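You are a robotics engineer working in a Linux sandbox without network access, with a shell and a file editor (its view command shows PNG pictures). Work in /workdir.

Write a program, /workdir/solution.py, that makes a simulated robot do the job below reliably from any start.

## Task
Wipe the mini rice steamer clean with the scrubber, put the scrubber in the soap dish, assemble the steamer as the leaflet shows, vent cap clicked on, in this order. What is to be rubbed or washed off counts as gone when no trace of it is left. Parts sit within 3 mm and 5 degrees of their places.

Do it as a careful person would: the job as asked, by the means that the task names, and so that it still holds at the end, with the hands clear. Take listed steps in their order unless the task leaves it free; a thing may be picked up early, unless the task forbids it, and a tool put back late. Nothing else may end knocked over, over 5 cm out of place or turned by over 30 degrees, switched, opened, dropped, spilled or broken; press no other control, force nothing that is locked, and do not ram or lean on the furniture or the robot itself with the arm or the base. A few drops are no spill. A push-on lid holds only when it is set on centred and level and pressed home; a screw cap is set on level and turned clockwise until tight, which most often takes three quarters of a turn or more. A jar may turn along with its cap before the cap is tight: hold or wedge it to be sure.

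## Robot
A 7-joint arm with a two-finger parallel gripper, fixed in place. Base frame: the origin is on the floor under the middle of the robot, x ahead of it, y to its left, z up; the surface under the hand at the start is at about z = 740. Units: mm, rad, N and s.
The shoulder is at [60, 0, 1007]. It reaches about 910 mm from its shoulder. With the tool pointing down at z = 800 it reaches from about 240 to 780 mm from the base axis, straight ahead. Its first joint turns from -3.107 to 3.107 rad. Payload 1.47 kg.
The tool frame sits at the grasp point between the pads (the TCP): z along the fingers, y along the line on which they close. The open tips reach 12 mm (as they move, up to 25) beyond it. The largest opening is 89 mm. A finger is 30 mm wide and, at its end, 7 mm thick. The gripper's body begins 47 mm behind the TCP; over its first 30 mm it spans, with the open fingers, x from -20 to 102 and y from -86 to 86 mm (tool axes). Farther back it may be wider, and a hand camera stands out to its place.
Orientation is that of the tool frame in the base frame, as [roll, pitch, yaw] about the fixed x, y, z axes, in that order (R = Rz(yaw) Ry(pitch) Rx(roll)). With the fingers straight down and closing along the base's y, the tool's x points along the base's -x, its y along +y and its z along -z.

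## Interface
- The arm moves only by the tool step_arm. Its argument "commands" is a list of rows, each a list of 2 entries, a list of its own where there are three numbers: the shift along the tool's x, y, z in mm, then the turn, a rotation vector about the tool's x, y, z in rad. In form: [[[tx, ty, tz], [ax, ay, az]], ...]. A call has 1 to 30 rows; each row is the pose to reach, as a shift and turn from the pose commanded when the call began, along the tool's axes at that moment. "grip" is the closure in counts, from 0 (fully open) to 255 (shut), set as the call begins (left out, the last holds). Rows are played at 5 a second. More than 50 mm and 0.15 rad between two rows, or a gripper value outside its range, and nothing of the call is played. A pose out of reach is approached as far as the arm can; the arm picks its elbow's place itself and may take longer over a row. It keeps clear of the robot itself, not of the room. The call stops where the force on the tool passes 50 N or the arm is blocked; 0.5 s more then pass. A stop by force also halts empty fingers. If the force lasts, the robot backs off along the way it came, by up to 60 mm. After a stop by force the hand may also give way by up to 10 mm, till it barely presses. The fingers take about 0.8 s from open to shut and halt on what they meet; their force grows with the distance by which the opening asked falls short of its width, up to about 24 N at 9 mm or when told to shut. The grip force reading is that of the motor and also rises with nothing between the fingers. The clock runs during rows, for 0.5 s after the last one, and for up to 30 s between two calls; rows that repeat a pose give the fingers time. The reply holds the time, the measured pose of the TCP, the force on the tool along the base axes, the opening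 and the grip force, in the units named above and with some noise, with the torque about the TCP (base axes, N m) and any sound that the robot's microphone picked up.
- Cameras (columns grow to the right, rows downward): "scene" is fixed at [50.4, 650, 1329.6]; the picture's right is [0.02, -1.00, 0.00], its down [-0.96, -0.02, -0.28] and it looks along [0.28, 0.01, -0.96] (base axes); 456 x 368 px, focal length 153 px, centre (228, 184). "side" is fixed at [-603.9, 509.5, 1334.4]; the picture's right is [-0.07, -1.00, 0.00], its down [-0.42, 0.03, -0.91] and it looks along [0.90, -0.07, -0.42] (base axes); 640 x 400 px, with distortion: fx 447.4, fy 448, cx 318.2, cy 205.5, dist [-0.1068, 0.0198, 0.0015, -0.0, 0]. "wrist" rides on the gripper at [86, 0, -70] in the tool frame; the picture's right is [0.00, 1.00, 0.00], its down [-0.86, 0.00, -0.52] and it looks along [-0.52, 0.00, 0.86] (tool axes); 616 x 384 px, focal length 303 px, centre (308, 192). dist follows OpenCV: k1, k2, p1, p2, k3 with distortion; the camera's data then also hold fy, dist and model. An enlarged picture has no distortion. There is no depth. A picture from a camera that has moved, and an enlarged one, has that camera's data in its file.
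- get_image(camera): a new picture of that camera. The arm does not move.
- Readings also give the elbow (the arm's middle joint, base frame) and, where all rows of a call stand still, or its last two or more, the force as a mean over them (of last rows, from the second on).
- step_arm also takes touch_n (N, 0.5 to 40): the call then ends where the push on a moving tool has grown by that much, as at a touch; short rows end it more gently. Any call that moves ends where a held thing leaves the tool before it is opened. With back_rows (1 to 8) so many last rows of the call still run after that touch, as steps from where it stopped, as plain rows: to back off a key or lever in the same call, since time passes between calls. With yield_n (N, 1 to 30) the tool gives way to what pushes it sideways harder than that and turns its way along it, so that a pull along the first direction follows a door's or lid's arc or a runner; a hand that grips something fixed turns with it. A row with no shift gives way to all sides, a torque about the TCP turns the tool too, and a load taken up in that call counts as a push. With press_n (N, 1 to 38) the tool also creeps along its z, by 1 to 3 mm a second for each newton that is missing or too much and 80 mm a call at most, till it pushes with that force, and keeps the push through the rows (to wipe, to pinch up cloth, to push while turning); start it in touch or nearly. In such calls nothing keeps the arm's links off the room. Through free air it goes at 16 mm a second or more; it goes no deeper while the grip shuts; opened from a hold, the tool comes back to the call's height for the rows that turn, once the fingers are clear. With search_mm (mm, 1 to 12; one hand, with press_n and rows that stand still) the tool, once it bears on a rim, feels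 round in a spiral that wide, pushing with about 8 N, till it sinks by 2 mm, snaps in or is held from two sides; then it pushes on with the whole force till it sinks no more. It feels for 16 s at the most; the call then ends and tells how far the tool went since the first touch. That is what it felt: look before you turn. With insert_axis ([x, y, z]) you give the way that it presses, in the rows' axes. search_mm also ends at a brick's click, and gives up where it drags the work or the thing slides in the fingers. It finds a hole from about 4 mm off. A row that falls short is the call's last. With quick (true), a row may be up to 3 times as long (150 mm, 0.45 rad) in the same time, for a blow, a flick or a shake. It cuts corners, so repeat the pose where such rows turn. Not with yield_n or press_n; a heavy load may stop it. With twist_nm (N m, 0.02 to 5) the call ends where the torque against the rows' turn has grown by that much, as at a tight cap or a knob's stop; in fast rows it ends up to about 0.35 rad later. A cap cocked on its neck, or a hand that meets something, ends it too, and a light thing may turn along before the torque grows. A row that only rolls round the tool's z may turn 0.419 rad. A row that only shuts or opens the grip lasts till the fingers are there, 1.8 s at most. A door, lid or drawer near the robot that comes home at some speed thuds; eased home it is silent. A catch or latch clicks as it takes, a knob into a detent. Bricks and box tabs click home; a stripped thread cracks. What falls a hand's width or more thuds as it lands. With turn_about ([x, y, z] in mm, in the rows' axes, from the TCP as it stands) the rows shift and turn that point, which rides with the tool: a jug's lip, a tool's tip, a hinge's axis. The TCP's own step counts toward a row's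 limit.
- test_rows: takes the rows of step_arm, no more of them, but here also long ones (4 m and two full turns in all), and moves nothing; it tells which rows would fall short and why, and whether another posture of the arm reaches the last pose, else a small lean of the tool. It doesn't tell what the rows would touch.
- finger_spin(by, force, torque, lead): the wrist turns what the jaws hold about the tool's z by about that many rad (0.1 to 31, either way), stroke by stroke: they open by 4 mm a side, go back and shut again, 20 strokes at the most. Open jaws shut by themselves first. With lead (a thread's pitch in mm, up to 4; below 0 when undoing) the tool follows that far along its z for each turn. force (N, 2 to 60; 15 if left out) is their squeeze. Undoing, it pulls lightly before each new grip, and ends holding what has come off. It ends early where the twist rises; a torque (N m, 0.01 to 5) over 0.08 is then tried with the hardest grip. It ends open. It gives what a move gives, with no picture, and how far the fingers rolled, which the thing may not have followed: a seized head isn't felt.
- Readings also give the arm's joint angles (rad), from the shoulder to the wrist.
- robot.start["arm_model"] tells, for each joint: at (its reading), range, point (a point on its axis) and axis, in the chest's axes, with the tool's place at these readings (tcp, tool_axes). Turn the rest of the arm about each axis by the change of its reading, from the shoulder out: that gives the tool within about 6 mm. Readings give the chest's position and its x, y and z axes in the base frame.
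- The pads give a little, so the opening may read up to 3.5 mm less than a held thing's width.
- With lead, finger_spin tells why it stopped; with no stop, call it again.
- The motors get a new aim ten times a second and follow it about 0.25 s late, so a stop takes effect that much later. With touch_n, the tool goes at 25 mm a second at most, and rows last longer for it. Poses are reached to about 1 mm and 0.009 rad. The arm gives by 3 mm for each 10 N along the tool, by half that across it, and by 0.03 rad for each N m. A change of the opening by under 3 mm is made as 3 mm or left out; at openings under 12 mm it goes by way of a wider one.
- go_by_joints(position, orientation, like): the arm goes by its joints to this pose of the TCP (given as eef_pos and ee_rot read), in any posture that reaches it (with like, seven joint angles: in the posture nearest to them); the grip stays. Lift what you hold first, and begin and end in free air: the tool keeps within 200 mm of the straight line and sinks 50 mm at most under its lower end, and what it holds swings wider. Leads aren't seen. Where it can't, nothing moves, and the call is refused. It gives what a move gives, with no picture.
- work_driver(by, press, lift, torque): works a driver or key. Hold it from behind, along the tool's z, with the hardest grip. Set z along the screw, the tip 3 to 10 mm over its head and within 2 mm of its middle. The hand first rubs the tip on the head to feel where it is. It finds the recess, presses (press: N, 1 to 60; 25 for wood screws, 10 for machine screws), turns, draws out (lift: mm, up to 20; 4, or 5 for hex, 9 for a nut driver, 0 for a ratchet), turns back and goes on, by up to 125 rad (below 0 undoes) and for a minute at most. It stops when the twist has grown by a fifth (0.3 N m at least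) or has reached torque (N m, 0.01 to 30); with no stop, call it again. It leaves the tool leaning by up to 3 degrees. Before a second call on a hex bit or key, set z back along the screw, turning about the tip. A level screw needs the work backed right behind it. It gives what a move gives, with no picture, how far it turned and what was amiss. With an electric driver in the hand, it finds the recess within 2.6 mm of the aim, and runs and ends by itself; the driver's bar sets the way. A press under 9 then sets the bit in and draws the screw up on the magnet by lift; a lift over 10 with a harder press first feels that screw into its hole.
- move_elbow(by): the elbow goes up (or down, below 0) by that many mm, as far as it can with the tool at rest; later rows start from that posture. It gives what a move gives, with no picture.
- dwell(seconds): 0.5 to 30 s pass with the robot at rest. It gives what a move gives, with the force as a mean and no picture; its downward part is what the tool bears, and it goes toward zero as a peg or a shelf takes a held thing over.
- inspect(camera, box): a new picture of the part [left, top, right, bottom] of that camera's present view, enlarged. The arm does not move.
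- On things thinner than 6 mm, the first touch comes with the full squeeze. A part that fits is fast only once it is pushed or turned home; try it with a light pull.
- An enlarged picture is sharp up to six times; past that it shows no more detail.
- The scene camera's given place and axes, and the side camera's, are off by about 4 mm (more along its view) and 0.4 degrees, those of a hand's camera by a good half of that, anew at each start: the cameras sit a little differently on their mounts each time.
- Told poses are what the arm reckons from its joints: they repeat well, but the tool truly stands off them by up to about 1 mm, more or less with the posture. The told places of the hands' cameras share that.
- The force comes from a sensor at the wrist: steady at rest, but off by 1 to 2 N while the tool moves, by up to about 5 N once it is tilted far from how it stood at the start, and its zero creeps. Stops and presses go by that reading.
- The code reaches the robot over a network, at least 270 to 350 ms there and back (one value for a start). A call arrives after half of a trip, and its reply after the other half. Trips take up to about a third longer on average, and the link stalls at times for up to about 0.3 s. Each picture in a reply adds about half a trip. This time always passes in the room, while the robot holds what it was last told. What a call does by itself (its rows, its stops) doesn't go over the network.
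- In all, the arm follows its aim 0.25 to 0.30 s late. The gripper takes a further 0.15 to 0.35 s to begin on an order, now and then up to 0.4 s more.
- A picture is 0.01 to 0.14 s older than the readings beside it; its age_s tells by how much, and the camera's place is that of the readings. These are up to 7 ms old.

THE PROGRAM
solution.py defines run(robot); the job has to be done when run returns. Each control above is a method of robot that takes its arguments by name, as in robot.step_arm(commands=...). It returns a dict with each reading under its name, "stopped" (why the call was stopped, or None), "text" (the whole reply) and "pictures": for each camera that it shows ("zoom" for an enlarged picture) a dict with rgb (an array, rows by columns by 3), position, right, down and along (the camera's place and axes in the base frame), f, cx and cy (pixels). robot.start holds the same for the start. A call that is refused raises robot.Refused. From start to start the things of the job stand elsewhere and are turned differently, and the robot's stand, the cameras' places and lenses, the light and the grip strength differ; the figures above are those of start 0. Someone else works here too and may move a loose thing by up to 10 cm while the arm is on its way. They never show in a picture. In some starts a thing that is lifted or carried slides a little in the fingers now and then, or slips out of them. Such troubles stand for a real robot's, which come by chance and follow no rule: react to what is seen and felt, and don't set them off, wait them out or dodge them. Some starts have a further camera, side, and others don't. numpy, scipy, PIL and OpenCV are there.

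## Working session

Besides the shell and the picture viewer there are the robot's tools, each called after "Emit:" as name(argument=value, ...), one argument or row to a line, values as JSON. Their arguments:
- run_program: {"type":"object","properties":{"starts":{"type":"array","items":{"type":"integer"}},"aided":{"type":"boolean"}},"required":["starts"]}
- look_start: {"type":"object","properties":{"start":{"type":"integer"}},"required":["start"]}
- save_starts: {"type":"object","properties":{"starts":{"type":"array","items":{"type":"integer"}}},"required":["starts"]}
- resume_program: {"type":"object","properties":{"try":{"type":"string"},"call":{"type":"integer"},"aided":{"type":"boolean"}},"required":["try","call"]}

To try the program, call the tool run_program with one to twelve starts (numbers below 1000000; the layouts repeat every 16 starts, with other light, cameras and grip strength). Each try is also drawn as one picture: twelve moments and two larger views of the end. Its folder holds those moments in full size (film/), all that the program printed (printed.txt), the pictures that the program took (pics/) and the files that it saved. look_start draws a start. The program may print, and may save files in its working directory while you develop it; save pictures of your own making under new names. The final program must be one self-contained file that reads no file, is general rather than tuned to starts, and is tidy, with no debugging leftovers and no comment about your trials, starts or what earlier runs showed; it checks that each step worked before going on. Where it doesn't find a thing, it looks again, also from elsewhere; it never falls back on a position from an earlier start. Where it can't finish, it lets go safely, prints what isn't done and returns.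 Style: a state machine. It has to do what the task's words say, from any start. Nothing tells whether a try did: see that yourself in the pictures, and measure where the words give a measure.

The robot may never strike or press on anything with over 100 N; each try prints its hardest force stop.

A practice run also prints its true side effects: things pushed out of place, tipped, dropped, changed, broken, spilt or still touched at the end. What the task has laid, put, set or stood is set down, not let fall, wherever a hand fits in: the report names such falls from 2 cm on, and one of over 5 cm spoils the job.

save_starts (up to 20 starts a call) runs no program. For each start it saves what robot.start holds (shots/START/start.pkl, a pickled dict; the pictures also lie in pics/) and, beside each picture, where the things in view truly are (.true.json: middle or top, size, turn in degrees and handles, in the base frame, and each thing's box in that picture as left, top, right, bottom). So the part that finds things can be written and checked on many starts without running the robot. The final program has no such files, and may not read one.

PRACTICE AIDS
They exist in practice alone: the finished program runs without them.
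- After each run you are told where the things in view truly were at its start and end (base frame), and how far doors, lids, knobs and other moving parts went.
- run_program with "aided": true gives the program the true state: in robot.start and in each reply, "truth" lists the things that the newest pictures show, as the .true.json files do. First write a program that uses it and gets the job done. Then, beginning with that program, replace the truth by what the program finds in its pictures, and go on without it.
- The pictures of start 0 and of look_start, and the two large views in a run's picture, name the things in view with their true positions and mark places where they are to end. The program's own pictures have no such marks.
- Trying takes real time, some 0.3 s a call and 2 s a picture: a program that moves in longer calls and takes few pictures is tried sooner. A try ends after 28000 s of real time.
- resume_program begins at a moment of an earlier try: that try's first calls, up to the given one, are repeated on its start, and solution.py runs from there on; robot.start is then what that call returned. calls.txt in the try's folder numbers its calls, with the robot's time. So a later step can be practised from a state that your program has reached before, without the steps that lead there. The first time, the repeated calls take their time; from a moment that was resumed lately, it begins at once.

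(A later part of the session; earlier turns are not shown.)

```bash
cd /workdir && cat src/40_arm.py src/50_plan.py
```

```text
# ---------------------------------------------------------------------------------------
# The arm
# ---------------------------------------------------------------------------------------

class Chain:
    """The arm's joints, to tell which poses it reaches and in what posture."""

    def __init__(self, start):
        model = start['arm_model']
        chest = np.eye(4)
        chest[:3, :3], chest[:3, 3] = np.transpose(start['chest axes']), start['chest position']
        self.at = np.array(model['at'])
        self.low, self.high = np.transpose(model['range'])
        self.low[3], self.low[5] = 0.55, -0.3  # never stretched out, the wrist never bent back
        self.points = apply(chest, model['point'])
        self.axes = unit(np.array(model['axis']) @ chest[:3, :3].T)
        self.tool = chest @ pose(model['tcp'],
                                 Rotation.from_matrix(np.transpose(model['tool_axes'])).as_rotvec())
        self.shoulder = self.points[0]

    def azimuth(self, point):
        return heading(point - self.shoulder)

    def radius(self, point):
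        return np.hypot(*(point - self.shoulder)[:2])

    def links(self, joints):
        """The tool's pose, and a point on each joint's axis and its direction."""
        turns = Rotation.from_rotvec(self.axes * (joints - self.at)[:, None]).as_matrix()
        T, points, axes = np.eye(4), np.zeros((7, 3)), np.zeros((7, 3))
        for i in range(7):
            points[i], axes[i] = apply(T, self.points[i]), T[:3, :3] @ self.axes[i]
            T[:3, 3] += T[:3, :3] @ (self.points[i] - turns[i] @ self.points[i])
            T[:3, :3] = T[:3, :3] @ turns[i]
        return T @ self.tool, points, axes

    def forearm(self, joints):
        """The centres and radii of balls that hold the forearm, however it is turned."""
        _, points, axes = self.links(joints)
        return zip(points[5] - np.outer([0, 70, 150, 240], axes[4]), (100, 100, 75, 65))

    def solve(self, tool, joints, fixed):
        """Joint angles for a pose, from a first guess of which one joint stays as it is."""
        joints, free = np.array(joints, float), np.arange(7) != fixed
        scale = np.array([1, 1, 1, 250, 250, 250])
        for _ in range(40):
            T, points, axes = self.links(joints)
            miss = np.r_[tool[:3, 3] - T[:3, 3], turn_of(tool @ inverse(T))] * scale
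            if np.abs(miss).max() < 0.3:
                return np.r_[joints[:6], wrap(joints[6])]
            J = np.vstack([np.cross(axes, T[:3, 3] - points).T, axes.T])[:, free] * scale[:, None]
            step = J.T @ np.linalg.solve(J @ J.T + 10 * np.eye(6), miss)
            joints[free] += step * min(1, 0.4 / np.abs(step).max())
        return None

    def posture(self, tool, margin=0.0):
        """Joint angles for a pose, the elbow as upright as the wrist's range allows, or None."""
        azimuth = self.azimuth(tool[:3, 3])
        joints = self.solve(tool, [azimuth, 0.1, 0, 1.7, 0, 1.35, azimuth - lean_and_yaw(tool)[1]], 2)
        limit = self.high[6] - 0.12
        if joints is not None and abs(joints[6]) > limit:
            joints = self.solve(tool, np.r_[joints[:6], np.sign(joints[6]) * limit], 6)
        if joints is None or np.minimum(joints - self.low, self.high - joints).min() < margin:
            return None
        return joints

    def drawn_in(self, tool, margin, most):
        """The pose moved toward the robot till it is in reach, by most mm at most."""
        inward = -level(self.azimuth(tool[:3, 3]))
        for by in np.arange(0, min(most, self.radius(tool[:3, 3]) - 300), 4):
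            if self.posture(shifted(tool, inward * by), margin) is not None:
                return shifted(tool, inward * by)
        return tool


class Trouble(Exception):
    """A step did not go as it should have."""


class Arm:
    OPEN = 88.9

    def __init__(self, robot):
        self.robot, self.chain, self.sounds = robot, Chain(robot.start), []
        self.note(robot.start)

    def note(self, reply):
        """Keeps the readings, and tells whether the call ran to its end."""
        self.tool = pose(reply['eef_pos'], Rotation.from_euler('xyz', reply['ee_rot']).as_rotvec())
        self.joints, self.force = np.array(reply['joint angles']), np.array(reply['force'])
        self.gap, self.rested, self.stopped = reply['finger_gap'], False, reply.get('stopped')
        self.sounds += re.findall(r'heard: *(.*)', reply.get('text', ''))
        return not self.stopped

    def rest(self):
        if not self.rested:
            self.note(self.robot.dwell(seconds=0.5))
            self.rested = True

    def is_at(self, target):
        return distance(self.tool, target) < 8 and angle_between(self.tool, target) < 0.04

    def play(self, poses, **options):
        """Goes through the poses, a row each. False if it was stopped or fell short."""
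        for first in range(0, len(poses), 30):
            batch = poses[first:first + 30]
            local = [inverse(self.tool) @ T for T in batch]
            rows = [[T[:3, 3].tolist(), turn_of(T).tolist()] for T in local]
            if not (self.note(self.robot.step_arm(commands=rows, **options)) and self.is_at(batch[-1])):
                return False
        return True

    def slide(self, target, step, **options):
        """Goes along a straight line, by step mm in each row."""
        return self.play(line(self.tool, target, step), **options)

    def follow(self, poses):
        """A move through free air. One that begins under load takes a second go."""
        if not self.play(poses) and (self.stopped or not self.slide(poses[-1], 20)):
            raise Trouble(self.stopped or 'the arm fell short')

    def move(self, target, step=30.0):
        self.follow(line(self.tool, target, step))

    def align(self, target):
        """A short move that is corrected till the readings agree with it."""
        for _ in range(2):
            if distance(self.tool, target) < 0.9 and angle_between(self.tool, target) < 0.008:
                return
            self.move(target, 10)
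            self.rest()

    def arc(self, target, joints, bend):
        """Poses that lead round the shoulder to the target, bent inward by so many mm.
        The wrist unwinds on the way."""
        ends = []
        for tool, roll in ((self.tool, self.joints[6]), (target, joints[6])):
            place, (lean, yaw) = tool[:3, 3], lean_and_yaw(tool)
            azimuth = self.chain.azimuth(place)
            ends.append(np.r_[azimuth, self.chain.radius(place), place[2],
                              azimuth - roll - wrap(azimuth - yaw - roll),
                              apply(upright((0, 0, 0), -yaw), lean)])
        change = ends[1] - ends[0]
        length = np.linalg.norm(change[:3] * [max(ends[0][1], ends[1][1]), 1, 1]) + PI * bend
        count = int(max(length / 35, (abs(change[3]) + np.linalg.norm(change[4:])) / 0.09)) + 1
        shares = np.arange(1, count + 1) / count
        rows = ends[0] + np.outer(shares, change)
        rows[:, 1] -= bend * np.sin(PI * shares)
        return [tool_pose(self.chain.shoulder * [1, 1, 0] + level(azimuth) * radius + UP * z,
                          yaw, apply(upright((0, 0, 0), yaw), lean))
                for azimuth, radius, z, yaw, *lean in rows]

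    def swing_to(self, target):
        """A long move through free air, which ends in about the planned posture."""
        joints = self.chain.posture(target)
        if joints is None:
            raise Trouble('a pose is out of reach')
        if abs(self.joints[2] * self.joints[1]) > 0.2:
            self.note(self.robot.move_elbow(by=150))
        for bend in 0, 30, 60, 100, 150, 0:
            poses = self.arc(target, joints, bend)
            if all(self.chain.posture(tool, 0.1) is not None for tool in poses[2:-1:3]):
                break
        if self.play(poses) and np.abs(joints - self.joints)[3:].max() < 0.3:
            return
        if not self.stopped:
            with contextlib.suppress(self.robot.Refused):
                self.note(self.robot.go_by_joints(
                    position=target[:3, 3].tolist(), like=joints.tolist(),
                    orientation=Rotation.from_matrix(target[:3, :3]).as_euler('xyz').tolist()))
        if self.stopped or not self.is_at(target):
            raise Trouble(self.stopped or 'the arm fell short')

    def set_gap(self, gap):
        counts = int(np.clip(round((self.OPEN - gap) / self.OPEN * 255), 0, 255))
        self.play([self.tool] * 4, grip=counts)


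def camera_pose(picture):
    T = np.eye(4)
    T[:3] = np.transpose([picture[key] for key in ('right', 'down', 'along', 'position')])
    return T


class Camera:
    """The camera on the wrist."""

    def __init__(self, robot, arm):
        self.robot, self.arm, self.gains = robot, arm, 1.0
        self.blank = robot.start['pictures']['wrist']
        self.mount = inverse(arm.tool) @ camera_pose(self.blank)

    def view_of(self, picture, screens):
        fingers = (hand(round(self.arm.gap), whole=False), self.arm.tool)
        return View(picture, self.arm.tool @ self.mount, self.gains, [fingers, *screens])

    def wide(self, screens=(), balance=False):
        self.arm.rest()
        picture = self.robot.get_image(camera='wrist')['pictures']['wrist']
        if balance:
            self.gains = white_balance(picture['rgb'])
        return self.view_of(picture, screens)

    def close_up(self, points, margin, screens=()):
        """A picture enlarged to show the points, and margin mm round them."""
        self.arm.rest()
        frame = self.view_of(self.blank, ())
        pixels, depth = frame.project(points)
        size, border = np.array(frame.rgb.shape[1::-1]), (margin * frame.focal / depth)[:, None]
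        low = np.clip((pixels - border).min(axis=0), 0, size - 64)
        high = np.clip((pixels + border).max(axis=0), low + 64, size)
        if ((high - low) / size).max() > 0.85:
            return self.wide(screens)
        box = [int(edge) for edge in (*low, *high)]
        return self.view_of(self.robot.inspect(camera='wrist', box=box)['pictures']['zoom'], screens)

    def aim(self, point, away, yaw, lean):
        """The tool's pose that has the camera look at a point from so far away."""
        tool = tool_pose((0, 0, 0), yaw, lean_toward(yaw, lean))
        camera = tool @ self.mount
        return shifted(tool, point - away * camera[:3, 2] - camera[:3, 3])

    def calibrate(self, shape, guess, views):
        """Finds how the camera truly sits, from several views of one upright thing.
        Gives that thing's fit."""
        cameras = [view.camera for view in views]
        spread = np.array([2.5, 2.5, 5, 0.006, 0.006, 0.006, 8, 8, 8, 0.05])
        alone = [best_fit(shape, scan(shape, [guess], view, 16), view, (8, 8, 6, 0, 0, 0.03)) for view in views]
        matches = [match(shape, found.pose, view, 1.2) for found, view in zip(alone, views)]

        def placed(x):
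            for view, camera in zip(views, cameras):
                view.camera = camera @ pose(x[:3], x[3:6])
            return shifted(turned(shape, guess, x[9]), x[6:9])

        x = np.zeros(10)
        for scale in (10, 3, 1, 0.5, 0.35):
            x = adjust(lambda y: all_misses(views, placed(y), matches), spread, x, scale, 400)
            if scale < 3:
                matches = [match(shape, placed(x), view, 2 * scale) for view in views]
        found = fit(shape, placed(x), views, (1, 1, 1, 0, 0, 0.01), 1)
        if found.good(0.8):
            self.mount = self.mount @ pose(x[:3], x[3:6])
        return found


# ---------------------------------------------------------------------------------------
# The parts: where the pads take each one, and where it goes
# ---------------------------------------------------------------------------------------

@dataclasses.dataclass(eq=False)
class Part:
    shape: Shape
    base: Shape          # the thing that takes it
    seat: np.ndarray     # its place in that thing's frame
    entry: float         # from how high over its place it can touch something
    pinch: tuple         # the point that the pads close on, along the part's y
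    width: float         # the part's width there
    depth: float         # how far the pads reach below that point
    most_pitch: float = 0.5
    rolls: tuple = (0,)  # leans of the hand about the pads' level line that the part allows
    spare: float = 12.0  # how much wider than the part the fingers open to let it go
    drop: float = 0.0    # how far over its place the fingers meet something
    play: float = 3.0    # how far from its place it may end
    clicks: bool = False
    sag: float = 0.0     # by how much it may tip when it is held by its rim
    creep: float = 0.0   # how far it shifts along its y as the fingers open
    leans: bool = False  # its place leaves it room to lean along its x

    @property
    def root(self):
        """The thing on the table that carries it in the end."""
        return DISH if self.base is DISH else STEAMER

    @property
    def opening(self):
        return self.width + self.spare + 8

    @property
    def hover(self):
        """The height over its place at which it is clear however it hangs."""
        return self.entry + 25 + 100 * self.sag


# The pot is taken with the hand leaning, so that one finger props its wall under the flange.
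PARTS = [
    Part(SCRUBBER, DISH, pose((0, 0, 4)), 10, (0, 0, 111), 23.6, 17, most_pitch=0.35, drop=2, play=9),
    Part(POT, STEAMER, pose((0, 0, PLATE_Z)), 81, (0, 68.5, 85.2), 10.5, 16, most_pitch=0, rolls=(0.4,),
         spare=18, drop=9, sag=0.3, creep=0.8),
    Part(BASKET, POT, pose((0, 0, 54.5)), 32, (0, 0, 25), 15.8, 9),
    Part(RING, STEAMER, pose((0, 0, DECK_Z + 0.5)), 15, (0, 80.2, 12.5), 10.5, 4, most_pitch=0.2,
         drop=5, sag=0.1),
    Part(LID, STEAMER, pose((0, 0, 130.5)), 13, (0, HANDLE_Y, 56.5), 13.6, 12,
         rolls=(0, 0.2, -0.2, 0.38, -0.38), sag=0.1),
    Part(VALVE, LID, pose((*SOCKET, 29.7)), 12, (0, 0, 16.5), 18.4, 8, drop=3),
    Part(CAP, LID, pose((*SOCKET, 30)), 21, (0, 0, 18), 37.8, 9, clicks=True),
    Part(CUP, STEAMER, pose((107.9, 0, 59.2)), 20, (0, 0, 38), 51.6, 9),
    Part(HOLDER, STEAMER, pose((-106.4, 0, 55.5)), 41, (-4.2, 0, 45), 59.6, 10),
    Part(PADDLE, HOLDER, pose((-4.3, 0, 4)), 51, (0, 0, 95), 17.5, 4.5, most_pitch=1.0,
         leans=True)]


def grasp_pose(point, yaw, pitch, roll, depth, gap):
    """The tool's pose with the pads about a point, and their lowest corner depth below it."""
    side, slant = (1 if pitch >= 0 else -1), max(abs(pitch), 1e-6)
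    middle = (min(depth / np.tan(slant), 30 * np.cos(slant)) - depth * np.tan(slant)) / 2
    return (tool_pose(point, yaw) @ pose(turn=(roll, 0, 0))
            @ pose((-side * middle, 0, depth), (0, pitch, 0)) @ pose((side * 15, 0, -fingertip(gap))))


def lean_of(tool):
    return np.arccos(np.clip(-tool[2, 2], -1, 1))


def cheapest(options):
    return min(options, key=lambda option: option[0], default=(np.inf, None))


class World:
    """Where the things are, and which poses of the hand that leaves free."""

    def __init__(self, chain):
        self.chain, self.table_z = chain, 740.0
        self.poses = {}      # of the shapes that have been found and are not in the hand
        self.placed = []     # the parts that are in their places
        self.vacated = {}    # for each shape, the flat place where it has stood
        self.shunned = []    # poses of the tool at which a grasp has failed
        self.area = None     # round the robot and the things; walls may stand beyond it

    def note_area(self):
        points = np.vstack([self.chain.shoulder + circle(150, 0)]
                           + [apply(where, shape.points) for shape, where in self.poses.items()])
        self.area = Solid(points * [1, 1, 0], points * [1, 1, 0] + UP * 3000)

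    def others(self, *shapes):
        return [(shape, where) for shape, where in self.poses.items() if shape not in shapes]

    def update(self, shape, where):
        """Notes a new pose; what sits on the thing goes with it."""
        for part in self.placed:
            if part.base is shape:
                self.update(part.shape, where @ inverse(self.poses[shape]) @ self.poses[part.shape])
        self.poses[shape] = where

    def assembly(self, root):
        """One shape for a thing and the parts that sit on it."""
        solids, rims = list(root.solids), list(root.rims)
        for part in self.placed:
            if part.root is root:
                where = inverse(self.poses[root]) @ self.poses[part.shape]
                solids += [Solid(apply(where, solid.points), outlined=solid.outlined, opaque=solid.opaque)
                           for solid in part.shape.solids]
                rims += [Rim(apply(where, rim.points), rim.bright)
                         for rim in part.shape.rims if rim.window is None]
        return Shape(root.name, solids, rims, symmetry=root.symmetry, shade=root.shade)

    def top(self):
        return max([self.table_z + 150] + [apply(where, shape.points)[:, 2].max()
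                                           for shape, where in self.poses.items()])

    def clearance(self, mover, at, *ignored):
        """The least distance from a shape at a pose to the other things, up to 30 mm."""
        least, local = 30.0, inverse(at)
        low, high = mover.points.min(axis=0) - least, mover.points.max(axis=0) + least
        for shape, where in self.others(*ignored):
            points = apply(local @ where, shape.skin)
            points = points[((points > low) & (points < high)).all(axis=1)]
            if len(points):
                least = min(least, *[solid.distances(points).min() for solid in mover.solids])
        return least

    def forearm_room(self, joints):
        """The least distance from the forearm to the table and the things."""
        points = np.vstack([apply(where, shape.skin[::4]) for shape, where in self.poses.items()])
        return min(min(np.linalg.norm(points - centre, axis=1).min(), centre[2] - self.table_z) - radius
                   for centre, radius in self.chain.forearm(joints))

    def cost(self, tool, gap, lift, *ignored):
        """How awkward it is to come down by lift to a pose. Infinite where it can't be done."""
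        gripper = hand(round(gap))
        points = apply(tool, gripper.points)
        beyond = self.area.distances(points).max()
        if lean_of(tool) > 1.0 or beyond > 150 or points[:, 2].min() < self.table_z + 0.5:
            return np.inf
        high = self.chain.posture(raised(tool, lift), 0.04)
        low = high if high is None else self.chain.posture(tool, 0.04)
        if low is None:
            return np.inf
        room = min(self.clearance(gripper, backed(tool, by), *ignored) for by in (0, 20, 45))
        arm_room = self.forearm_room(low)
        if room < 1 or arm_room < 15:
            return np.inf
        return (4 * lean_of(tool) ** 2 + 0.05 * low[6] ** 2
                + 3 * max(0, 1 - room / 15) ** 2 + 3 * max(0, 1 - arm_room / 70) ** 2
                + 2 * sum(distance(tool, T) < 15 and angle_between(tool, T) < 0.3 for T in self.shunned)
                + 5 * max(0, 0.9 - high[3]) + 4 * max(0, 0.3 - low[5]) + max(0, beyond / 50 - 1) ** 2)

    def grasps(self, part, where):
        """The tool's poses that would take the part at that pose, the most upright first."""
        found = []
        for turn in np.arange(24) * PI / 12 if part.shape.symmetry == 0 else [0]:
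            frame = where @ upright((0, 0, 0), turn)
            if abs(frame[2, 1]) > 0.1:
                continue
            point = apply(frame, part.pinch)
            depth = min(part.depth, point[2] - apply(where, part.shape.points)[:, 2].min() - 1)
            for side in (1, -1) if part.shape.symmetry or part.pinch[1] else (1,):
                yaw = heading(frame[:3, 1]) + side * PI / 2
                found += [grasp_pose(point, yaw, pitch, side * roll, depth, part.width)
                          for pitch in (0, 0.17, -0.17, 0.33, -0.33, 0.47, 0.7, 0.85, 0.98)
                          for roll in part.rolls if abs(pitch) <= part.most_pitch or part.shape.toppled(where)]
        return sorted(found, key=lean_of)

    def seats(self, part):
        """The poses of the part in its place, in the frame of its base."""
        count = part.shape.symmetry or 24
        return [part.seat @ upright((0, 0, 0), 2 * PI * k / count) for k in range(count)]

    def best_seat(self, part, held):
        """(cost, seat) for a part that has the pose held in the tool's frame."""
        options = []
        for seat in self.seats(part):
            goal = self.poses[part.base] @ seat
            tool = raised(goal, part.drop + 4) @ inverse(held)
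            cost = self.cost(tool, part.width + 10, part.entry + 8 - part.drop, part.shape)
            outward = (goal - self.poses[STEAMER])[:3, 3] * [1, 1, 0]
            if np.linalg.norm(outward) > 80 and outward @ tool[:3, 0] < 0:
                cost += 2  # the camera would be over the lid, and not see the place
            options.append((cost, seat))
        return cheapest(options)

    def best_grasp(self, part, where, then):
        """(cost, tool's pose) to take the part, with the cost of what then is done with it."""
        best, later = (np.inf, None), {}
        for tool in self.grasps(part, where):
            if 4 * lean_of(tool) ** 2 >= best[0]:
                break
            held = inverse(tool) @ where
            key = tuple(held[:3, 2 if part.shape.symmetry == 0 else 0:].round(2).flat)
            cost = later.get(key, 0)
            if cost < best[0]:
                cost += self.cost(tool, part.opening, 100, part.shape)
            if cost < best[0] and key not in later:
                later[key] = then(part, held)[0]
                cost += later[key]
            best = cheapest([best, (cost, tool)])
        return best

    def pauses(self, part):
        """(cost, pose) for free places from which the part could be taken to its own."""
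        shape, options = part.shape, []
        foot = np.linalg.norm(apply(shape.rests[0], shape.points)[:, :2], axis=1).max()
        for other, point in self.vacated.items():
            for yaw in np.arange(12) * PI / 6 if other.radius > 0.88 * foot else []:
                where = upright(point, yaw) @ shape.rests[0]
                if self.clearance(shape, where, shape) > 15:
                    options.append((self.best_grasp(part, where, self.best_seat)[0], where))
        return sorted(options, key=lambda option: option[0])

    def best_pause(self, part, held, pauses):
        """(cost, pose) of the best of those places for a part that is held in that way."""
        best = (np.inf, None)
        for cost, where in pauses:
            if cost < best[0]:
                cost += self.cost(raised(where, 6) @ inverse(held), part.opening, 60, part.shape)
                best = cheapest([best, (cost, where)])
        return best
```

```bash
cd /workdir && cat -n src/60_job.py
```

```text
     1	# ---------------------------------------------------------------------------------------
     2	# The job, as a state machine
     3	# ---------------------------------------------------------------------------------------
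     4	
     5	class State(enum.Enum):
     6	    """Each state is carried out by the Job's method of that name, which gives the next one."""
     7	    SURVEY = 'survey'
     8	    CHOOSE = 'choose'
     9	    SEARCH = 'search'
    10	    RELOCATE = 'relocate'
    11	    PICK = 'pick'
    12	    WIPE = 'wipe'
    13	    SET_DOWN = 'set_down'
    14	    PLACE = 'place'
    15	    PUSH = 'push'
    16	    CHECK = 'check'
    17	    STRAIGHTEN = 'straighten'
    18	    RECOVER = 'recover'
    19	    GIVE_UP = 'give_up'
    20	    DONE = 'done'
    21	
    22	
    23	SHAPES = [STEAMER, LID, POT, BASKET, RING, DISH, SCRUBBER, PADDLE, HOLDER, CUP, CAP, VALVE]
    24	STRAIGHT_DOWN = 0.54  # the lean of the hand at which its camera looks straight down
    25	MOST_FAILURES = 14    # for each part
    26	# What is tried, one after another, for a part that does not go into its place
    27	NUDGES = [(0, 0, 0), (0, 0, 0), (1.5, 0, 0), (-1.5, 0, 0), (0, 1.5, 0), (0, -1.5, 0)]
    28	
    29	
    30	def tray_points(picture, chain, z):
    31	    """The middle between the two trays and the middle of each, as a fixed camera shows them."""
    32	    view = View(picture, camera_pose(picture))
    33	    points = np.stack(np.meshgrid(np.arange(-150, 900, 8), np.arange(-900, 900, 8), [z]), axis=-1).reshape(-1, 3)
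    34	    reach = np.linalg.norm((points - chain.shoulder)[:, :2], axis=1)
    35	    points = points[view.shows(points) & (reach > 200) & (reach < 900)]
    36	    red, _, blue = view.sample(view.project(points)[0][None])[0].T
    37	    points = points[blue > 1.5 * red + 5]
    38	    if len(points) < 200:
    39	        return [chain.shoulder * [1, 1, 0] + 500 * level(azimuth) + UP * z for azimuth in (0.4, 1.1, -0.3)]
    40	    axes = np.linalg.svd(points - points.mean(axis=0), full_matrices=False)[2]
    41	    points = points @ axes.T
    42	    side = points[:, 0] > np.percentile(points[:, 0], (2, 98)).mean()
    43	    ends = [np.percentile(tray, (3, 97), axis=0).mean(axis=0) @ axes for tray in (points[side], points[~side])]
    44	    return [(ends[0] + ends[1]) / 2, *ends]
    45	
    46	
    47	def stains(view, plate):
    48	    """The points of the plate, in its own frame, that are redder than the metal."""
    49	    grid = np.stack(np.meshgrid(*[np.arange(-60, 61.0)] * 2, [0]), axis=-1)[:, :, 0]
    50	    radii = np.linalg.norm(grid, axis=2, keepdims=True)
    51	    points = apply(plate, grid * np.minimum(1, (PLATE_RADIUS - 3) / np.maximum(radii, 1)))
    52	    rgb = cv2.blur(view.sample(view.project(points)[0]), (3, 3))
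    53	    redness = np.log((rgb[..., 0] + 5) / (rgb[..., 2] + 5))
    54	    debug_plate(view, rgb, redness - median_filter(redness, 21))
    55	    stained = (redness > np.median(redness) + 0.2) | (redness > median_filter(redness, 21) + 0.04)
    56	    stained &= radii[..., 0] < PLATE_RADIUS - 3
    57	    stained &= rgb[..., 0] > 0.93 * median_filter(rgb[..., 0], 9)  # not the dark groove in the plate
    58	    return grid[stained][view.shows(points[stained], 5)]
    59	
    60	
    61	def strokes(spots):
    62	    """A path for the scrubber over spots of the plate. It goes to and fro along y, the way
    63	    in which the pads hold it most firmly, and advances slowly along x."""
    64	    middle = (spots.max(axis=0) + spots.min(axis=0)) / 2
    65	    half_x, half_y, _ = np.maximum(np.ptp(spots, axis=0) / 2 - [10, 5, 0], [2, 13, 0])
    66	    share = np.linspace(0, 1, 30 * max(3, int(half_x * half_y / 200)))
    67	    path = middle + np.c_[half_x * (2 * share - 1),
    68	                          half_y * np.sin(share * len(share) * 9 / half_y), 0 * share]
    69	    return path * np.minimum(1, 38 / np.maximum(np.linalg.norm(path, axis=1, keepdims=True), 1))
    70	
    71	
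    72	class Job:
    73	    def __init__(self, robot):
    74	        self.robot, self.arm = robot, Arm(robot)
    75	        self.camera, self.world = Camera(robot, self.arm), World(self.arm.chain)
    76	        self.lookouts = tray_points(robot.start['pictures']['scene'], self.arm.chain, self.world.table_z)
    77	        self.part = None       # the part that is being dealt with
    78	        self.held = None       # its pose in the tool's frame, while it is in the hand
    79	        self.taken = None      # the same, as it was at first
    80	        self.origin = None     # its pose before it was picked up
    81	        self.pauses = None     # the free places for a change of grip, where it needs one
    82	        self.last_seen = {}    # where the things that have gone missing were
    83	        self.in_doubt = False  # whether the thing that is to take the part may have been moved
    84	        self.straightened = 0  # times that a leaning part has been stood upright
    85	        self.stain = None      # the points of the plate that were dirty at first
    86	        self.rounds = 0        # of rubbing
    87	        self.clean = False
    88	        self.failures, self.misses = collections.Counter(), collections.Counter()
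    89	
    90	    def run(self, state=State.SURVEY):
    91	        while state is not State.DONE:
    92	            try:
    93	                state = getattr(self, state.value)()
    94	            except (Trouble, self.robot.Refused) as trouble:
    95	                print(f'{state.value} ({self.part.shape.name if self.part else "start"}): {trouble}')
    96	                self.failures[self.part] += 1
    97	                state = State.RECOVER if self.failures[self.part] <= MOST_FAILURES else State.GIVE_UP
    98	
    99	    # ----- getting about
   100	
   101	    def way_up(self, tool):
   102	        """Poses from a given one to one from which the hand and its load pass over everything.
   103	        While they rise, they draw in toward the robot only as far as the reach demands."""
   104	        chain, points, lifted = self.arm.chain, hand(round(self.arm.gap)).points, backed
   105	        if self.held is not None:
   106	            points, lifted = np.vstack([points, apply(self.held, self.part.shape.points)]), raised
   107	        height = self.world.top() + 35 - apply(tool, points)[:, 2].min()
   108	        way, count = [tool], int(np.ceil(height / 20))
   109	        for _ in range(count):
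   110	            way.append(chain.drawn_in(lifted(way[-1], height / count), 0.02, 40))
   111	        end = way[-1][:3, 3]
   112	        perch = shifted(way[-1], level(chain.azimuth(end)) * min(0, 620 - chain.radius(end)))
   113	        perch = chain.drawn_in(perch, 0.15, 300)
   114	        return way + line(way[-1], perch, 30) * bool(distance(way[-1], perch) > 3)
   115	
   116	    def rise(self):
   117	        way = self.way_up(self.arm.tool)
   118	        if distance(way[0], way[-1]) > 5:
   119	            self.arm.follow(way[1:])
   120	
   121	    def go_to(self, tool):
   122	        if np.linalg.norm((tool - self.arm.tool)[:2, 3]) > 30 or angle_between(tool, self.arm.tool) > 0.25:
   123	            self.rise()
   124	            *way, perch = self.way_up(tool)
   125	            self.arm.swing_to(perch)
   126	            if way:
   127	                self.arm.follow(line(self.arm.tool, way.pop(), 35) + way[::-1])
   128	        if distance(self.arm.tool, tool) > 2 or angle_between(tool, self.arm.tool) > 0.01:
   129	            self.arm.move(tool)
   130	
   131	    def go_look(self, point, away, ways):
   132	        """Points the camera at a point in the first of the ways (yaw, lean) that is in reach."""
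   133	        for turn, lean in ways:
   134	            tool = self.camera.aim(point, away, self.arm.chain.azimuth(point) + turn, lean)
   135	            if self.arm.chain.posture(tool, 0.08) is not None:
   136	                self.go_to(tool)
   137	                return True
   138	        return False
   139	
   140	    # ----- finding things
   141	
   142	    def look_for(self, shapes, points, rests=1):
   143	        """Looks down on one point after another till the shapes have been found."""
   144	        for point in points:
   145	            missing = [shape for shape in shapes if shape not in self.world.poses]
   146	            if missing and self.go_look(point, 420, [(0, STRAIGHT_DOWN), (0, 0.27), (0, 0)]):
   147	                view = self.camera.wide(self.world.others(), balance=True)
   148	                for shape in missing:
   149	                    z = self.world.table_z + 2 * (shape not in (STEAMER, DISH))  # parts may be on a tray
   150	                    fits = [found for rest in shape.rests[:rests] for found in detect(shape, rest, view, z)
   151	                            if self.world.clearance(shape, found.pose) > -4]
   152	                    if fits:
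   153	                        self.world.poses[shape] = max(fits, key=lambda found: found.share).pose
   154	                        view.screens.append((shape, self.world.poses[shape]))
   155	        return all(shape in self.world.poses for shape in shapes)
   156	
   157	    def tell_rest(self, shape):
   158	        """Looks from several sides at a part that may have fallen over."""
   159	        where, views = self.world.poses[shape], []
   160	        middle = apply(where, shape.middle)
   161	        for way in (0, STRAIGHT_DOWN), (2.1, 0), (0, 0), (-2.1, 0):
   162	            if self.go_look(middle, 230, [way]):
   163	                views.append(self.picture_of(shape, where, 25))
   164	        ground = upright((*middle[:2], self.world.table_z + 2))
   165	        guesses = [fit_resting(shape, ground @ rest, view, 10).pose for rest in shape.rests for view in views[:1]]
   166	        fits = [fit(shape, turned(shape, guess, yaw), views, (3, 3, 2.5, 0.02, 0.02, 0.05), 4)
   167	                for guess in guesses for yaw in (0, PI)]
   168	        debug('rests', [(round(f.share, 2), f.count) for f in fits])
   169	        if fits:
   170	            self.world.poses[shape] = max(fits, key=lambda found: found.share).pose
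   171	
   172	    def further_lookouts(self):
   173	        outward = level(self.arm.chain.azimuth(self.lookouts[0]))
   174	        return [point + outward * by for by in (-130, 130) for point in self.lookouts]
   175	
   176	    def calibrate(self):
   177	        """Looks at the steamer from several sides, to place both it and the camera."""
   178	        guess, views = self.world.poses.pop(STEAMER), []
   179	        for way in (-1.57, STRAIGHT_DOWN), (-1.75, 0), (1.75, 0), (0, STRAIGHT_DOWN):
   180	            if self.go_look(apply(guess, UP * DECK_Z), 230, [way]):
   181	                views.append(self.camera.wide())
   182	        if len(views) > 2:
   183	            guess = fit_resting(STEAMER, guess, views[-1], 8).pose
   184	            found = self.camera.calibrate(STEAMER, guess, views)
   185	            if found.good(0.8):
   186	                self.world.poses[STEAMER], self.world.table_z = found.pose, found.pose[2, 3]
   187	                return
   188	        raise Trouble('the steamer does not show clearly')
   189	
   190	    def lose(self, shape, why):
   191	        self.last_seen[shape] = apply(self.world.poses.pop(shape), shape.middle)
   192	        raise Trouble(f'the {shape.name} {why}')
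   193	
   194	    def give_back(self, why):
   195	        self.pauses = [(0, self.origin)]
   196	        raise Trouble(why)
   197	
   198	    def picture_of(self, shape, where, margin):
   199	        screens = self.world.others(shape)
   200	        if self.held is not None and shape is not self.part.shape:
   201	            screens.append((self.part.shape, self.arm.tool @ self.held))
   202	        return self.camera.close_up(apply(where, shape.points), margin, screens)
   203	
   204	    def measure_held(self):
   205	        """Finds how the part sits in the fingers now, and tells how far it has slid."""
   206	        self.arm.rest()
   207	        if not self.grips():
   208	            raise Trouble('it has slipped out of the fingers')
   209	        part, tool = self.part, self.arm.tool
   210	        guess, pads = tool @ self.held, tool @ pose((0, 0, fingertip(self.arm.gap) - part.depth))
   211	        view = self.picture_of(part.shape, guess, 15 + 100 * part.sag)
   212	        found = None
   213	        for reach, pitches in (14, [0]), (24, np.arange(-5, 6) * 0.06):
   214	            guesses = [pads @ pose(turn=(sag, pitch, 0)) @ inverse(pads) @ guess
   215	                       for sag in np.arange(-part.sag, part.sag + 0.01, 0.05) for pitch in pitches]
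   216	            guesses = [guess] + scan(part.shape, guesses, view, reach, tool[:3, [0, 2]].T)[:3]
   217	            other = best_fit(part.shape, guesses, view, (4, 0.5, 4, part.sag / 2 + 0.015, 0.03, 0.015), pads)
   218	            if found is None or other.good(found.share + 0.12, 15):
   219	                found = other
   220	            if found.good(0.8, 15):
   221	                break
   222	        if not found.good(0.5, 15):
   223	            self.give_back('it does not show clearly in the hand')
   224	        self.held = inverse(tool) @ found.pose
   225	        if (apply(self.held, part.pinch) - apply(self.taken, part.pinch))[2] > 13:
   226	            self.give_back('it has slid too far')
   227	        return np.linalg.norm(apply(found.pose, part.shape.points) - apply(guess, part.shape.points), axis=1).max()
   228	
   229	    def measure_base(self, shape, spread):
   230	        """Finds again the thing that is to take the part."""
   231	        guess = self.world.poses[shape]
   232	        found = fit(shape, guess, [self.picture_of(shape, guess, 10)],
   233	                    (spread, spread, 0.4, 0, 0, spread / 100 if shape.symmetry else 0), 2 * spread)
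   234	        if found.good(0.5):
   235	            self.world.update(shape, found.pose)
   236	        elif found.count > 60 and found.share < 0.35:
   237	            self.in_doubt = True
   238	            raise Trouble(f'the {shape.name} is no longer where it was')
   239	
   240	    # ----- handling
   241	
   242	    def grips(self):
   243	        return abs(self.arm.gap - self.part.width) < 6
   244	
   245	    def lower(self, goal, force):
   246	        """Lowers the held part till it touches; tells how far over the goal that is."""
   247	        self.arm.slide(raised(goal, -6) @ inverse(self.held), 3, touch_n=force)
   248	        if not self.grips():
   249	            raise Trouble('it has slipped out of the fingers')
   250	        return (self.arm.tool @ self.held - goal)[2, 3]
   251	
   252	    def let_go(self):
   253	        arm, part = self.arm, self.part
   254	        self.world.poses[part.shape] = arm.tool @ self.held
   255	        dip = abs(arm.tool[2, 1]) * part.spare / 2  # of the lower finger as it opens
< truncated lines 256-279 >
...       self.world.note_area()
   280	        return State.CHOOSE
   281	
   282	    def choose(self):
   283	        to_do = [part for part in PARTS if part not in self.world.placed]
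   284	        if not to_do:
   285	            self.rise()
   286	            print('The steamer is clean and assembled.')
   287	            return State.DONE
   288	        self.part = to_do[0]
   289	        if self.part.shape not in self.world.poses or self.part.base not in self.world.poses:
   290	            return State.SEARCH
   291	        return State.RELOCATE if self.in_doubt else State.PICK
   292	
   293	    def search(self):
   294	        wanted = [shape for shape in (self.part.shape, self.part.base) if shape not in self.world.poses]
   295	        points = [self.last_seen[shape] for shape in wanted if shape in self.last_seen]
   296	        aside = 50 * level(2.4 * self.failures[self.part])
   297	        self.arm.set_gap(Arm.OPEN)
   298	        points += [point + aside for point in self.lookouts + self.further_lookouts()]
   299	        if not self.look_for(wanted, points, rests=None):
   300	            raise Trouble('not to be seen')
   301	        for shape in wanted:
   302	            if len(shape.rests) > 1:
   303	                self.tell_rest(shape)
   304	        return State.CHOOSE
   305	
   306	    def relocate(self):
   307	        """Finds the steamer, with all that sits on it, or the dish near where it was."""
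   308	        root = self.part.root
   309	        whole, guess = self.world.assembly(root), self.world.poses[root]
   310	        self.arm.set_gap(Arm.OPEN)
   311	        for way in (0, STRAIGHT_DOWN), (-1.2, 0.27), (1.2, 0.27), (0, 0):
   312	            if self.go_look(apply(guess, UP * whole.height), 330, [way]):
   313	                view = self.camera.wide()
   314	                fits = [fit_resting(whole, where, view, 16) for where in scan(
   315	                    whole, [turned(whole, guess, yaw) for yaw in (0, 0.4, -0.4)], view, 110)]
   316	                found = max(fits, key=lambda found: found.share)
   317	                if found.good(0.7):
   318	                    self.world.update(root, found.pose)
   319	                    self.in_doubt = False
   320	                    return State.CHOOSE
   321	        raise Trouble(f'the {root.name} is not to be seen')
   322	
   323	    def pick(self):
   324	        part, arm, world = self.part, self.arm, self.world
   325	        shape, where = part.shape, world.poses[part.shape]
   326	        self.pauses = None
   327	        cost, tool = world.best_grasp(part, where, world.best_seat)
   328	        if cost > 8 or shape.toppled(where):
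   329	            self.pauses = world.pauses(part)
   330	            cost, tool = world.best_grasp(part, where, functools.partial(world.best_pause, pauses=self.pauses))
   331	        if cost == np.inf:
   332	            self.lose(shape, 'cannot be taken where it is')
   333	        grasp = inverse(where) @ tool
   334	        over = apply(where, shape.points)[:, 2].max() + 12 - apply(tool, hand(round(part.opening)).points)[:, 2].min()
   335	
   336	        arm.set_gap(part.opening)
   337	        self.go_to(backed(tool, 100))
   338	        far = self.picture_of(shape, where, 20)
   339	        turns = not looks_round(shape, where)
   340	        first = fit(shape, where, [far], (6, 6, 2.5, 0, 0, 0.1 * turns), 6)
   341	        if not first.good(0.6):
   342	            self.lose(shape, 'is no longer where it was')
   343	        arm.move(backed(first.pose @ grasp, over))
   344	        near = self.picture_of(shape, first.pose, 10)
   345	        spread = (2, 2, 1.5, 0, 0, 0.03 * turns)
   346	        second = fit(shape, first.pose, [near], spread, 3)
   347	        if not second.good(0.55):
   348	            self.lose(shape, 'is no longer where it was')
   349	        if distance(first.pose, second.pose) < 3:
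   350	            second = fit(shape, second.pose, [far, near], spread, 1.5)
   351	        world.poses[shape] = where = second.pose
   352	        if apply(where, shape.points)[:, 2].min() < world.table_z + 12:
   353	            self.origin = where
   354	            if tilt_of(where) < 0.1:
   355	                world.vacated[shape] = where[:3, 3]
   356	
   357	        tool = where @ grasp
   358	        arm.align(backed(tool, over))
   359	        if not arm.slide(tool, 4, touch_n=5):
   360	            if distance(arm.tool, tool) > 3:
   361	                world.shunned.append(tool)
   362	                self.lose(shape, 'is in the way of the fingers')
   363	            arm.move(backed(arm.tool, 1.5))
   364	        arm.set_gap(0)
   365	        if not self.grips():
   366	            world.shunned.append(tool)
   367	            self.lose(shape, 'is not between the fingers')
   368	        self.held = self.taken = inverse(arm.tool) @ world.poses.pop(shape)
   369	        arm.move(raised(arm.tool, 30), 10)
   370	        self.measure_held()
   371	        self.rise()
   372	        return self.carry_on()
   373	
   374	    def wipe(self):
   375	        """One look at the plate, and one round of rubbing unless it has come clean."""
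   376	        steamer = self.world.poses[STEAMER]
   377	        yaw = self.arm.chain.azimuth(steamer[:3, 3])
   378	        plate = upright(apply(steamer, UP * PLATE_Z), yaw)
   379	        self.go_to(tool_pose(apply(plate, (-85, 80, 310)), yaw, lean_toward(yaw, 0.18)))
   380	        self.measure_base(STEAMER, 2.5)
   381	        plate[:3, 3] = apply(self.world.poses[STEAMER], UP * PLATE_Z)
   382	        spots = stains(self.camera.close_up(apply(plate, circle(PLATE_RADIUS, 0)), 8,
   383	                                            [(SCRUBBER, self.arm.tool @ self.held)]), plate)
   384	        if self.rounds >= 2 and len(spots) < 4:
   385	            self.clean = True
   386	            return self.carry_on()
   387	        if self.rounds >= 4 + self.failures[self.part]:
   388	            raise Trouble('the stain does not come off')
   389	        if self.stain is None:
   390	            self.stain = spots if len(spots) > 50 else circle(PLATE_RADIUS, 0)
   391	        path = strokes(np.vstack([self.stain, spots]))
   392	
   393	        def hand_at(point):
   394	            tool = tool_pose((0, 0, 0), yaw)
   395	            tool = pose(turn=swing((tool @ self.held)[:3, 2], UP)) @ tool
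   396	            return shifted(tool, apply(plate, point) - (tool @ self.held)[:3, 3])
   397	
   398	        self.go_to(raised(hand_at(path[0]), 100))
   399	        self.measure_held()
   400	        self.arm.move(raised(hand_at(path[0]), 100))
   401	        self.arm.slide(raised(hand_at(path[0]), 12), 5, touch_n=6)
   402	        if abs(self.lower(hand_at(path[0]) @ self.held, 3)) > 10:
   403	            raise Trouble('it does not reach the plate')
   404	        for first in range(0, len(path), 30):
   405	            height = (self.arm.tool - hand_at(path[0]))[2, 3]
   406	            if not self.arm.play([raised(hand_at(point), height) for point in path[first:first + 30]],
   407	                                 press_n=6):
   408	                raise Trouble('it is caught on something')
   409	        self.rounds += 1
   410	        self.arm.move(raised(self.arm.tool, 25), 10)
   411	        return State.WIPE
   412	
   413	    def set_down(self):
   414	        """Sets the part down on the table, to take it again in another way or later."""
   415	        cost, goal = self.world.best_pause(self.part, self.held, self.pauses or [])
   416	        if cost == np.inf:
   417	            goal = self.origin
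   418	        self.go_to(raised(goal, 50) @ inverse(self.held))
   419	        leeway = 35
   420	        with contextlib.suppress(Trouble):  # where it does not show, the touch alone has to do
   421	            self.measure_held()
   422	            leeway = 12
   423	        self.arm.move(raised(goal, leeway + 3) @ inverse(self.held))
   424	        if self.lower(goal, 3) > leeway:
   425	            raise Trouble('something is in the way')
   426	        self.let_go()
   427	        self.world.poses[self.part.shape] = goal
   428	        return State.CHOOSE
   429	
   430	    def place(self):
   431	        part, arm, world = self.part, self.arm, self.world
   432	        cost, seat = world.best_seat(part, self.held)
   433	        if cost == np.inf:
   434	            self.give_back('its place is out of reach with this grip')
   435	
   436	        def over_seat(height):
   437	            return raised(world.poses[part.base] @ seat, height) @ inverse(self.held)
   438	
   439	        hover = part.hover
   440	        while hover > part.entry + 10 and arm.chain.posture(over_seat(hover), 0.04) is None:
   441	            hover -= 4
   442	        self.go_to(over_seat(hover))
   443	        self.measure_base(part.base, 2.5)
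   444	        self.measure_held()
   445	        for _ in range(3):
   446	            arm.move(over_seat(part.entry + 6), 10)
   447	            if self.measure_held() < 2.5:
   448	                break
   449	        self.measure_base(part.base, 0.7)
   450	        aside = apply(upright((0, 0, 0), lean_and_yaw(arm.tool)[1]), NUDGES[self.misses[part] % len(NUDGES)])
   451	        aside -= part.creep * (world.poses[part.base] @ seat)[:3, 1]
   452	        arm.align(shifted(over_seat(part.entry + 6), aside))
   453	        arm.sounds.clear()
   454	        goal = shifted(world.poses[part.base] @ seat, aside)
   455	        short = self.lower(goal, 4)
   456	        if short < -3.5:  # it has been pushed up between the pads
   457	            self.measure_held()
   458	            short = (arm.tool @ self.held - goal)[2, 3]
   459	            if short > 2:
   460	                short = self.lower(goal, 4)
   461	        debug(f'short by {short:.1f}')
   462	        if not -4.5 < short < part.drop + 4:
   463	            self.misses[part] += 1
   464	            self.in_doubt = self.misses[part] % 4 == 0
   465	            raise Trouble('it does not go into its place')
   466	        self.let_go()
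   467	        return State.PUSH if part.clicks else State.STRAIGHTEN if part.leans else State.CHECK
   468	
   469	    def push(self):
   470	        """Presses on the part with shut fingers, ever harder, till it is heard to snap home."""
   471	        part, arm = self.part, self.arm
   472	        top = apply(self.world.poses[part.shape], UP * part.shape.height)
   473	        tool = tool_pose(top + UP * fingertip(0), lean_and_yaw(arm.tool)[1])
   474	        arm.move(raised(arm.tool, 28))
   475	        arm.set_gap(12)
   476	        arm.move(raised(tool, 8))
   477	        arm.align(raised(tool, 8))
   478	        arm.slide(raised(tool, -5), 2, touch_n=3)
   479	        for force in (12, 20, 28, 36):
   480	            arm.play([arm.tool] * 8, press_n=force)
   481	            if re.search('snap|click', ' '.join(arm.sounds)):
   482	                self.world.placed.append(part)
   483	                arm.move(raised(tool, 10))
   484	                return State.CHOOSE
   485	        raise Trouble('it does not click')
   486	
   487	    def check(self):
   488	        part, world, shape, seat = self.part, self.world, self.part.shape, self.nearest_seat()
   489	        self.arm.move(backed(self.arm.tool, 55))
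   490	        guesses = [seat @ pose(turn=(0, lean, 0)) for lean in ((0, 0.035, -0.035, 0.07, -0.07) if part.leans else (0,))]
   491	        found = best_fit(shape, guesses, self.picture_of(shape, seat, 15),
   492	                         (2, 2, 2, 0.03, 0.03, 0.03 * bool(shape.symmetry)))
   493	        if not found.good():
   494	            self.lose(shape, 'is not to be seen in its place')
   495	        away = apply(found.pose, shape.middle) - apply(seat, shape.middle)
   496	        aside = np.linalg.norm(away[:2])
   497	        debug(f'away {aside:.1f},{away[2]:.1f}', (inverse(world.poses[part.base]) @ found.pose)[:3, 3].round(1), np.degrees(turn_of(inverse(seat) @ found.pose)).round(1), round(found.share, 2))
   498	        world.poses[shape] = found.pose
   499	        if part.leans and 1.8 < aside < 8 and self.straightened < 8:
   500	            return State.STRAIGHTEN
   501	        if aside > part.play or abs(away[2]) > 3 or angle_between(seat, found.pose) > 0.085:
   502	            raise Trouble('it does not sit right')
   503	        world.poses[shape] = shifted(seat, away)
   504	        world.placed.append(part)
   505	        return State.CHOOSE
   506	
   507	    def straighten(self):
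   508	        """Shuts the pads on the flat sides of a part that leans in its place."""
   509	        arm, shape, seat, gap = self.arm, self.part.shape, self.nearest_seat(), 40
   510	        self.straightened += 1
   511	        tools = [tool_pose(apply(seat, UP * (shape.height - 10)), yaw_of(seat) + side * PI / 2) for side in (1, -1)]
   512	        cost, tool = cheapest([(self.world.cost(tool, gap, 50, shape), tool) for tool in tools])
   513	        if cost == np.inf:
   514	            raise Trouble('it does not sit right')
   515	        self.go_to(raised(tool, 50))
   516	        arm.set_gap(gap)
   517	        if not arm.slide(tool, 4, touch_n=4):
   518	            raise Trouble('it is in the way of the fingers')
   519	        arm.rest()
   520	        arm.align(tool)
   521	        arm.set_gap(0)
   522	        arm.set_gap(arm.gap + 3.3)  # it comes to rest while it cannot yet tip
   523	        arm.set_gap(gap)
   524	        return State.CHECK
   525	
   526	    def recover(self):
   527	        arm, part = self.arm, self.part
   528	        arm.rest()
   529	        if self.held is not None:
   530	            if self.grips():
   531	                return self.carry_on()
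   532	            self.last_seen[part.shape] = np.r_[(arm.tool @ self.held)[:2, 3], self.world.table_z]
   533	            self.held = None
   534	        if part is not None:
   535	            arm.set_gap(max(arm.gap, part.width + part.spare))
   536	        self.rise()
   537	        return State.SURVEY if self.world.area is None else State.CHOOSE
   538	
   539	    def give_up(self):
   540	        """Puts back what is in the hand, and draws the hand clear."""
   541	        with contextlib.suppress(Trouble, self.robot.Refused):
   542	            if self.held is not None and self.grips():
   543	                self.go_to(raised(self.origin, 25) @ inverse(self.held))
   544	                self.lower(raised(self.origin, -10), 3)
   545	        with contextlib.suppress(Trouble, self.robot.Refused):
   546	            self.arm.set_gap(self.arm.gap + 12)
   547	            self.held = None
   548	            self.rise()
   549	        left = [f'placing the {part.shape.name}' for part in PARTS if part not in self.world.placed]
   550	        print('Not done:', ', '.join(['wiping the steamer'] * (not self.clean) + left))
   551	        return State.DONE
   552	
   553	
   554	def run(robot):
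   555	    Job(robot).run()
```

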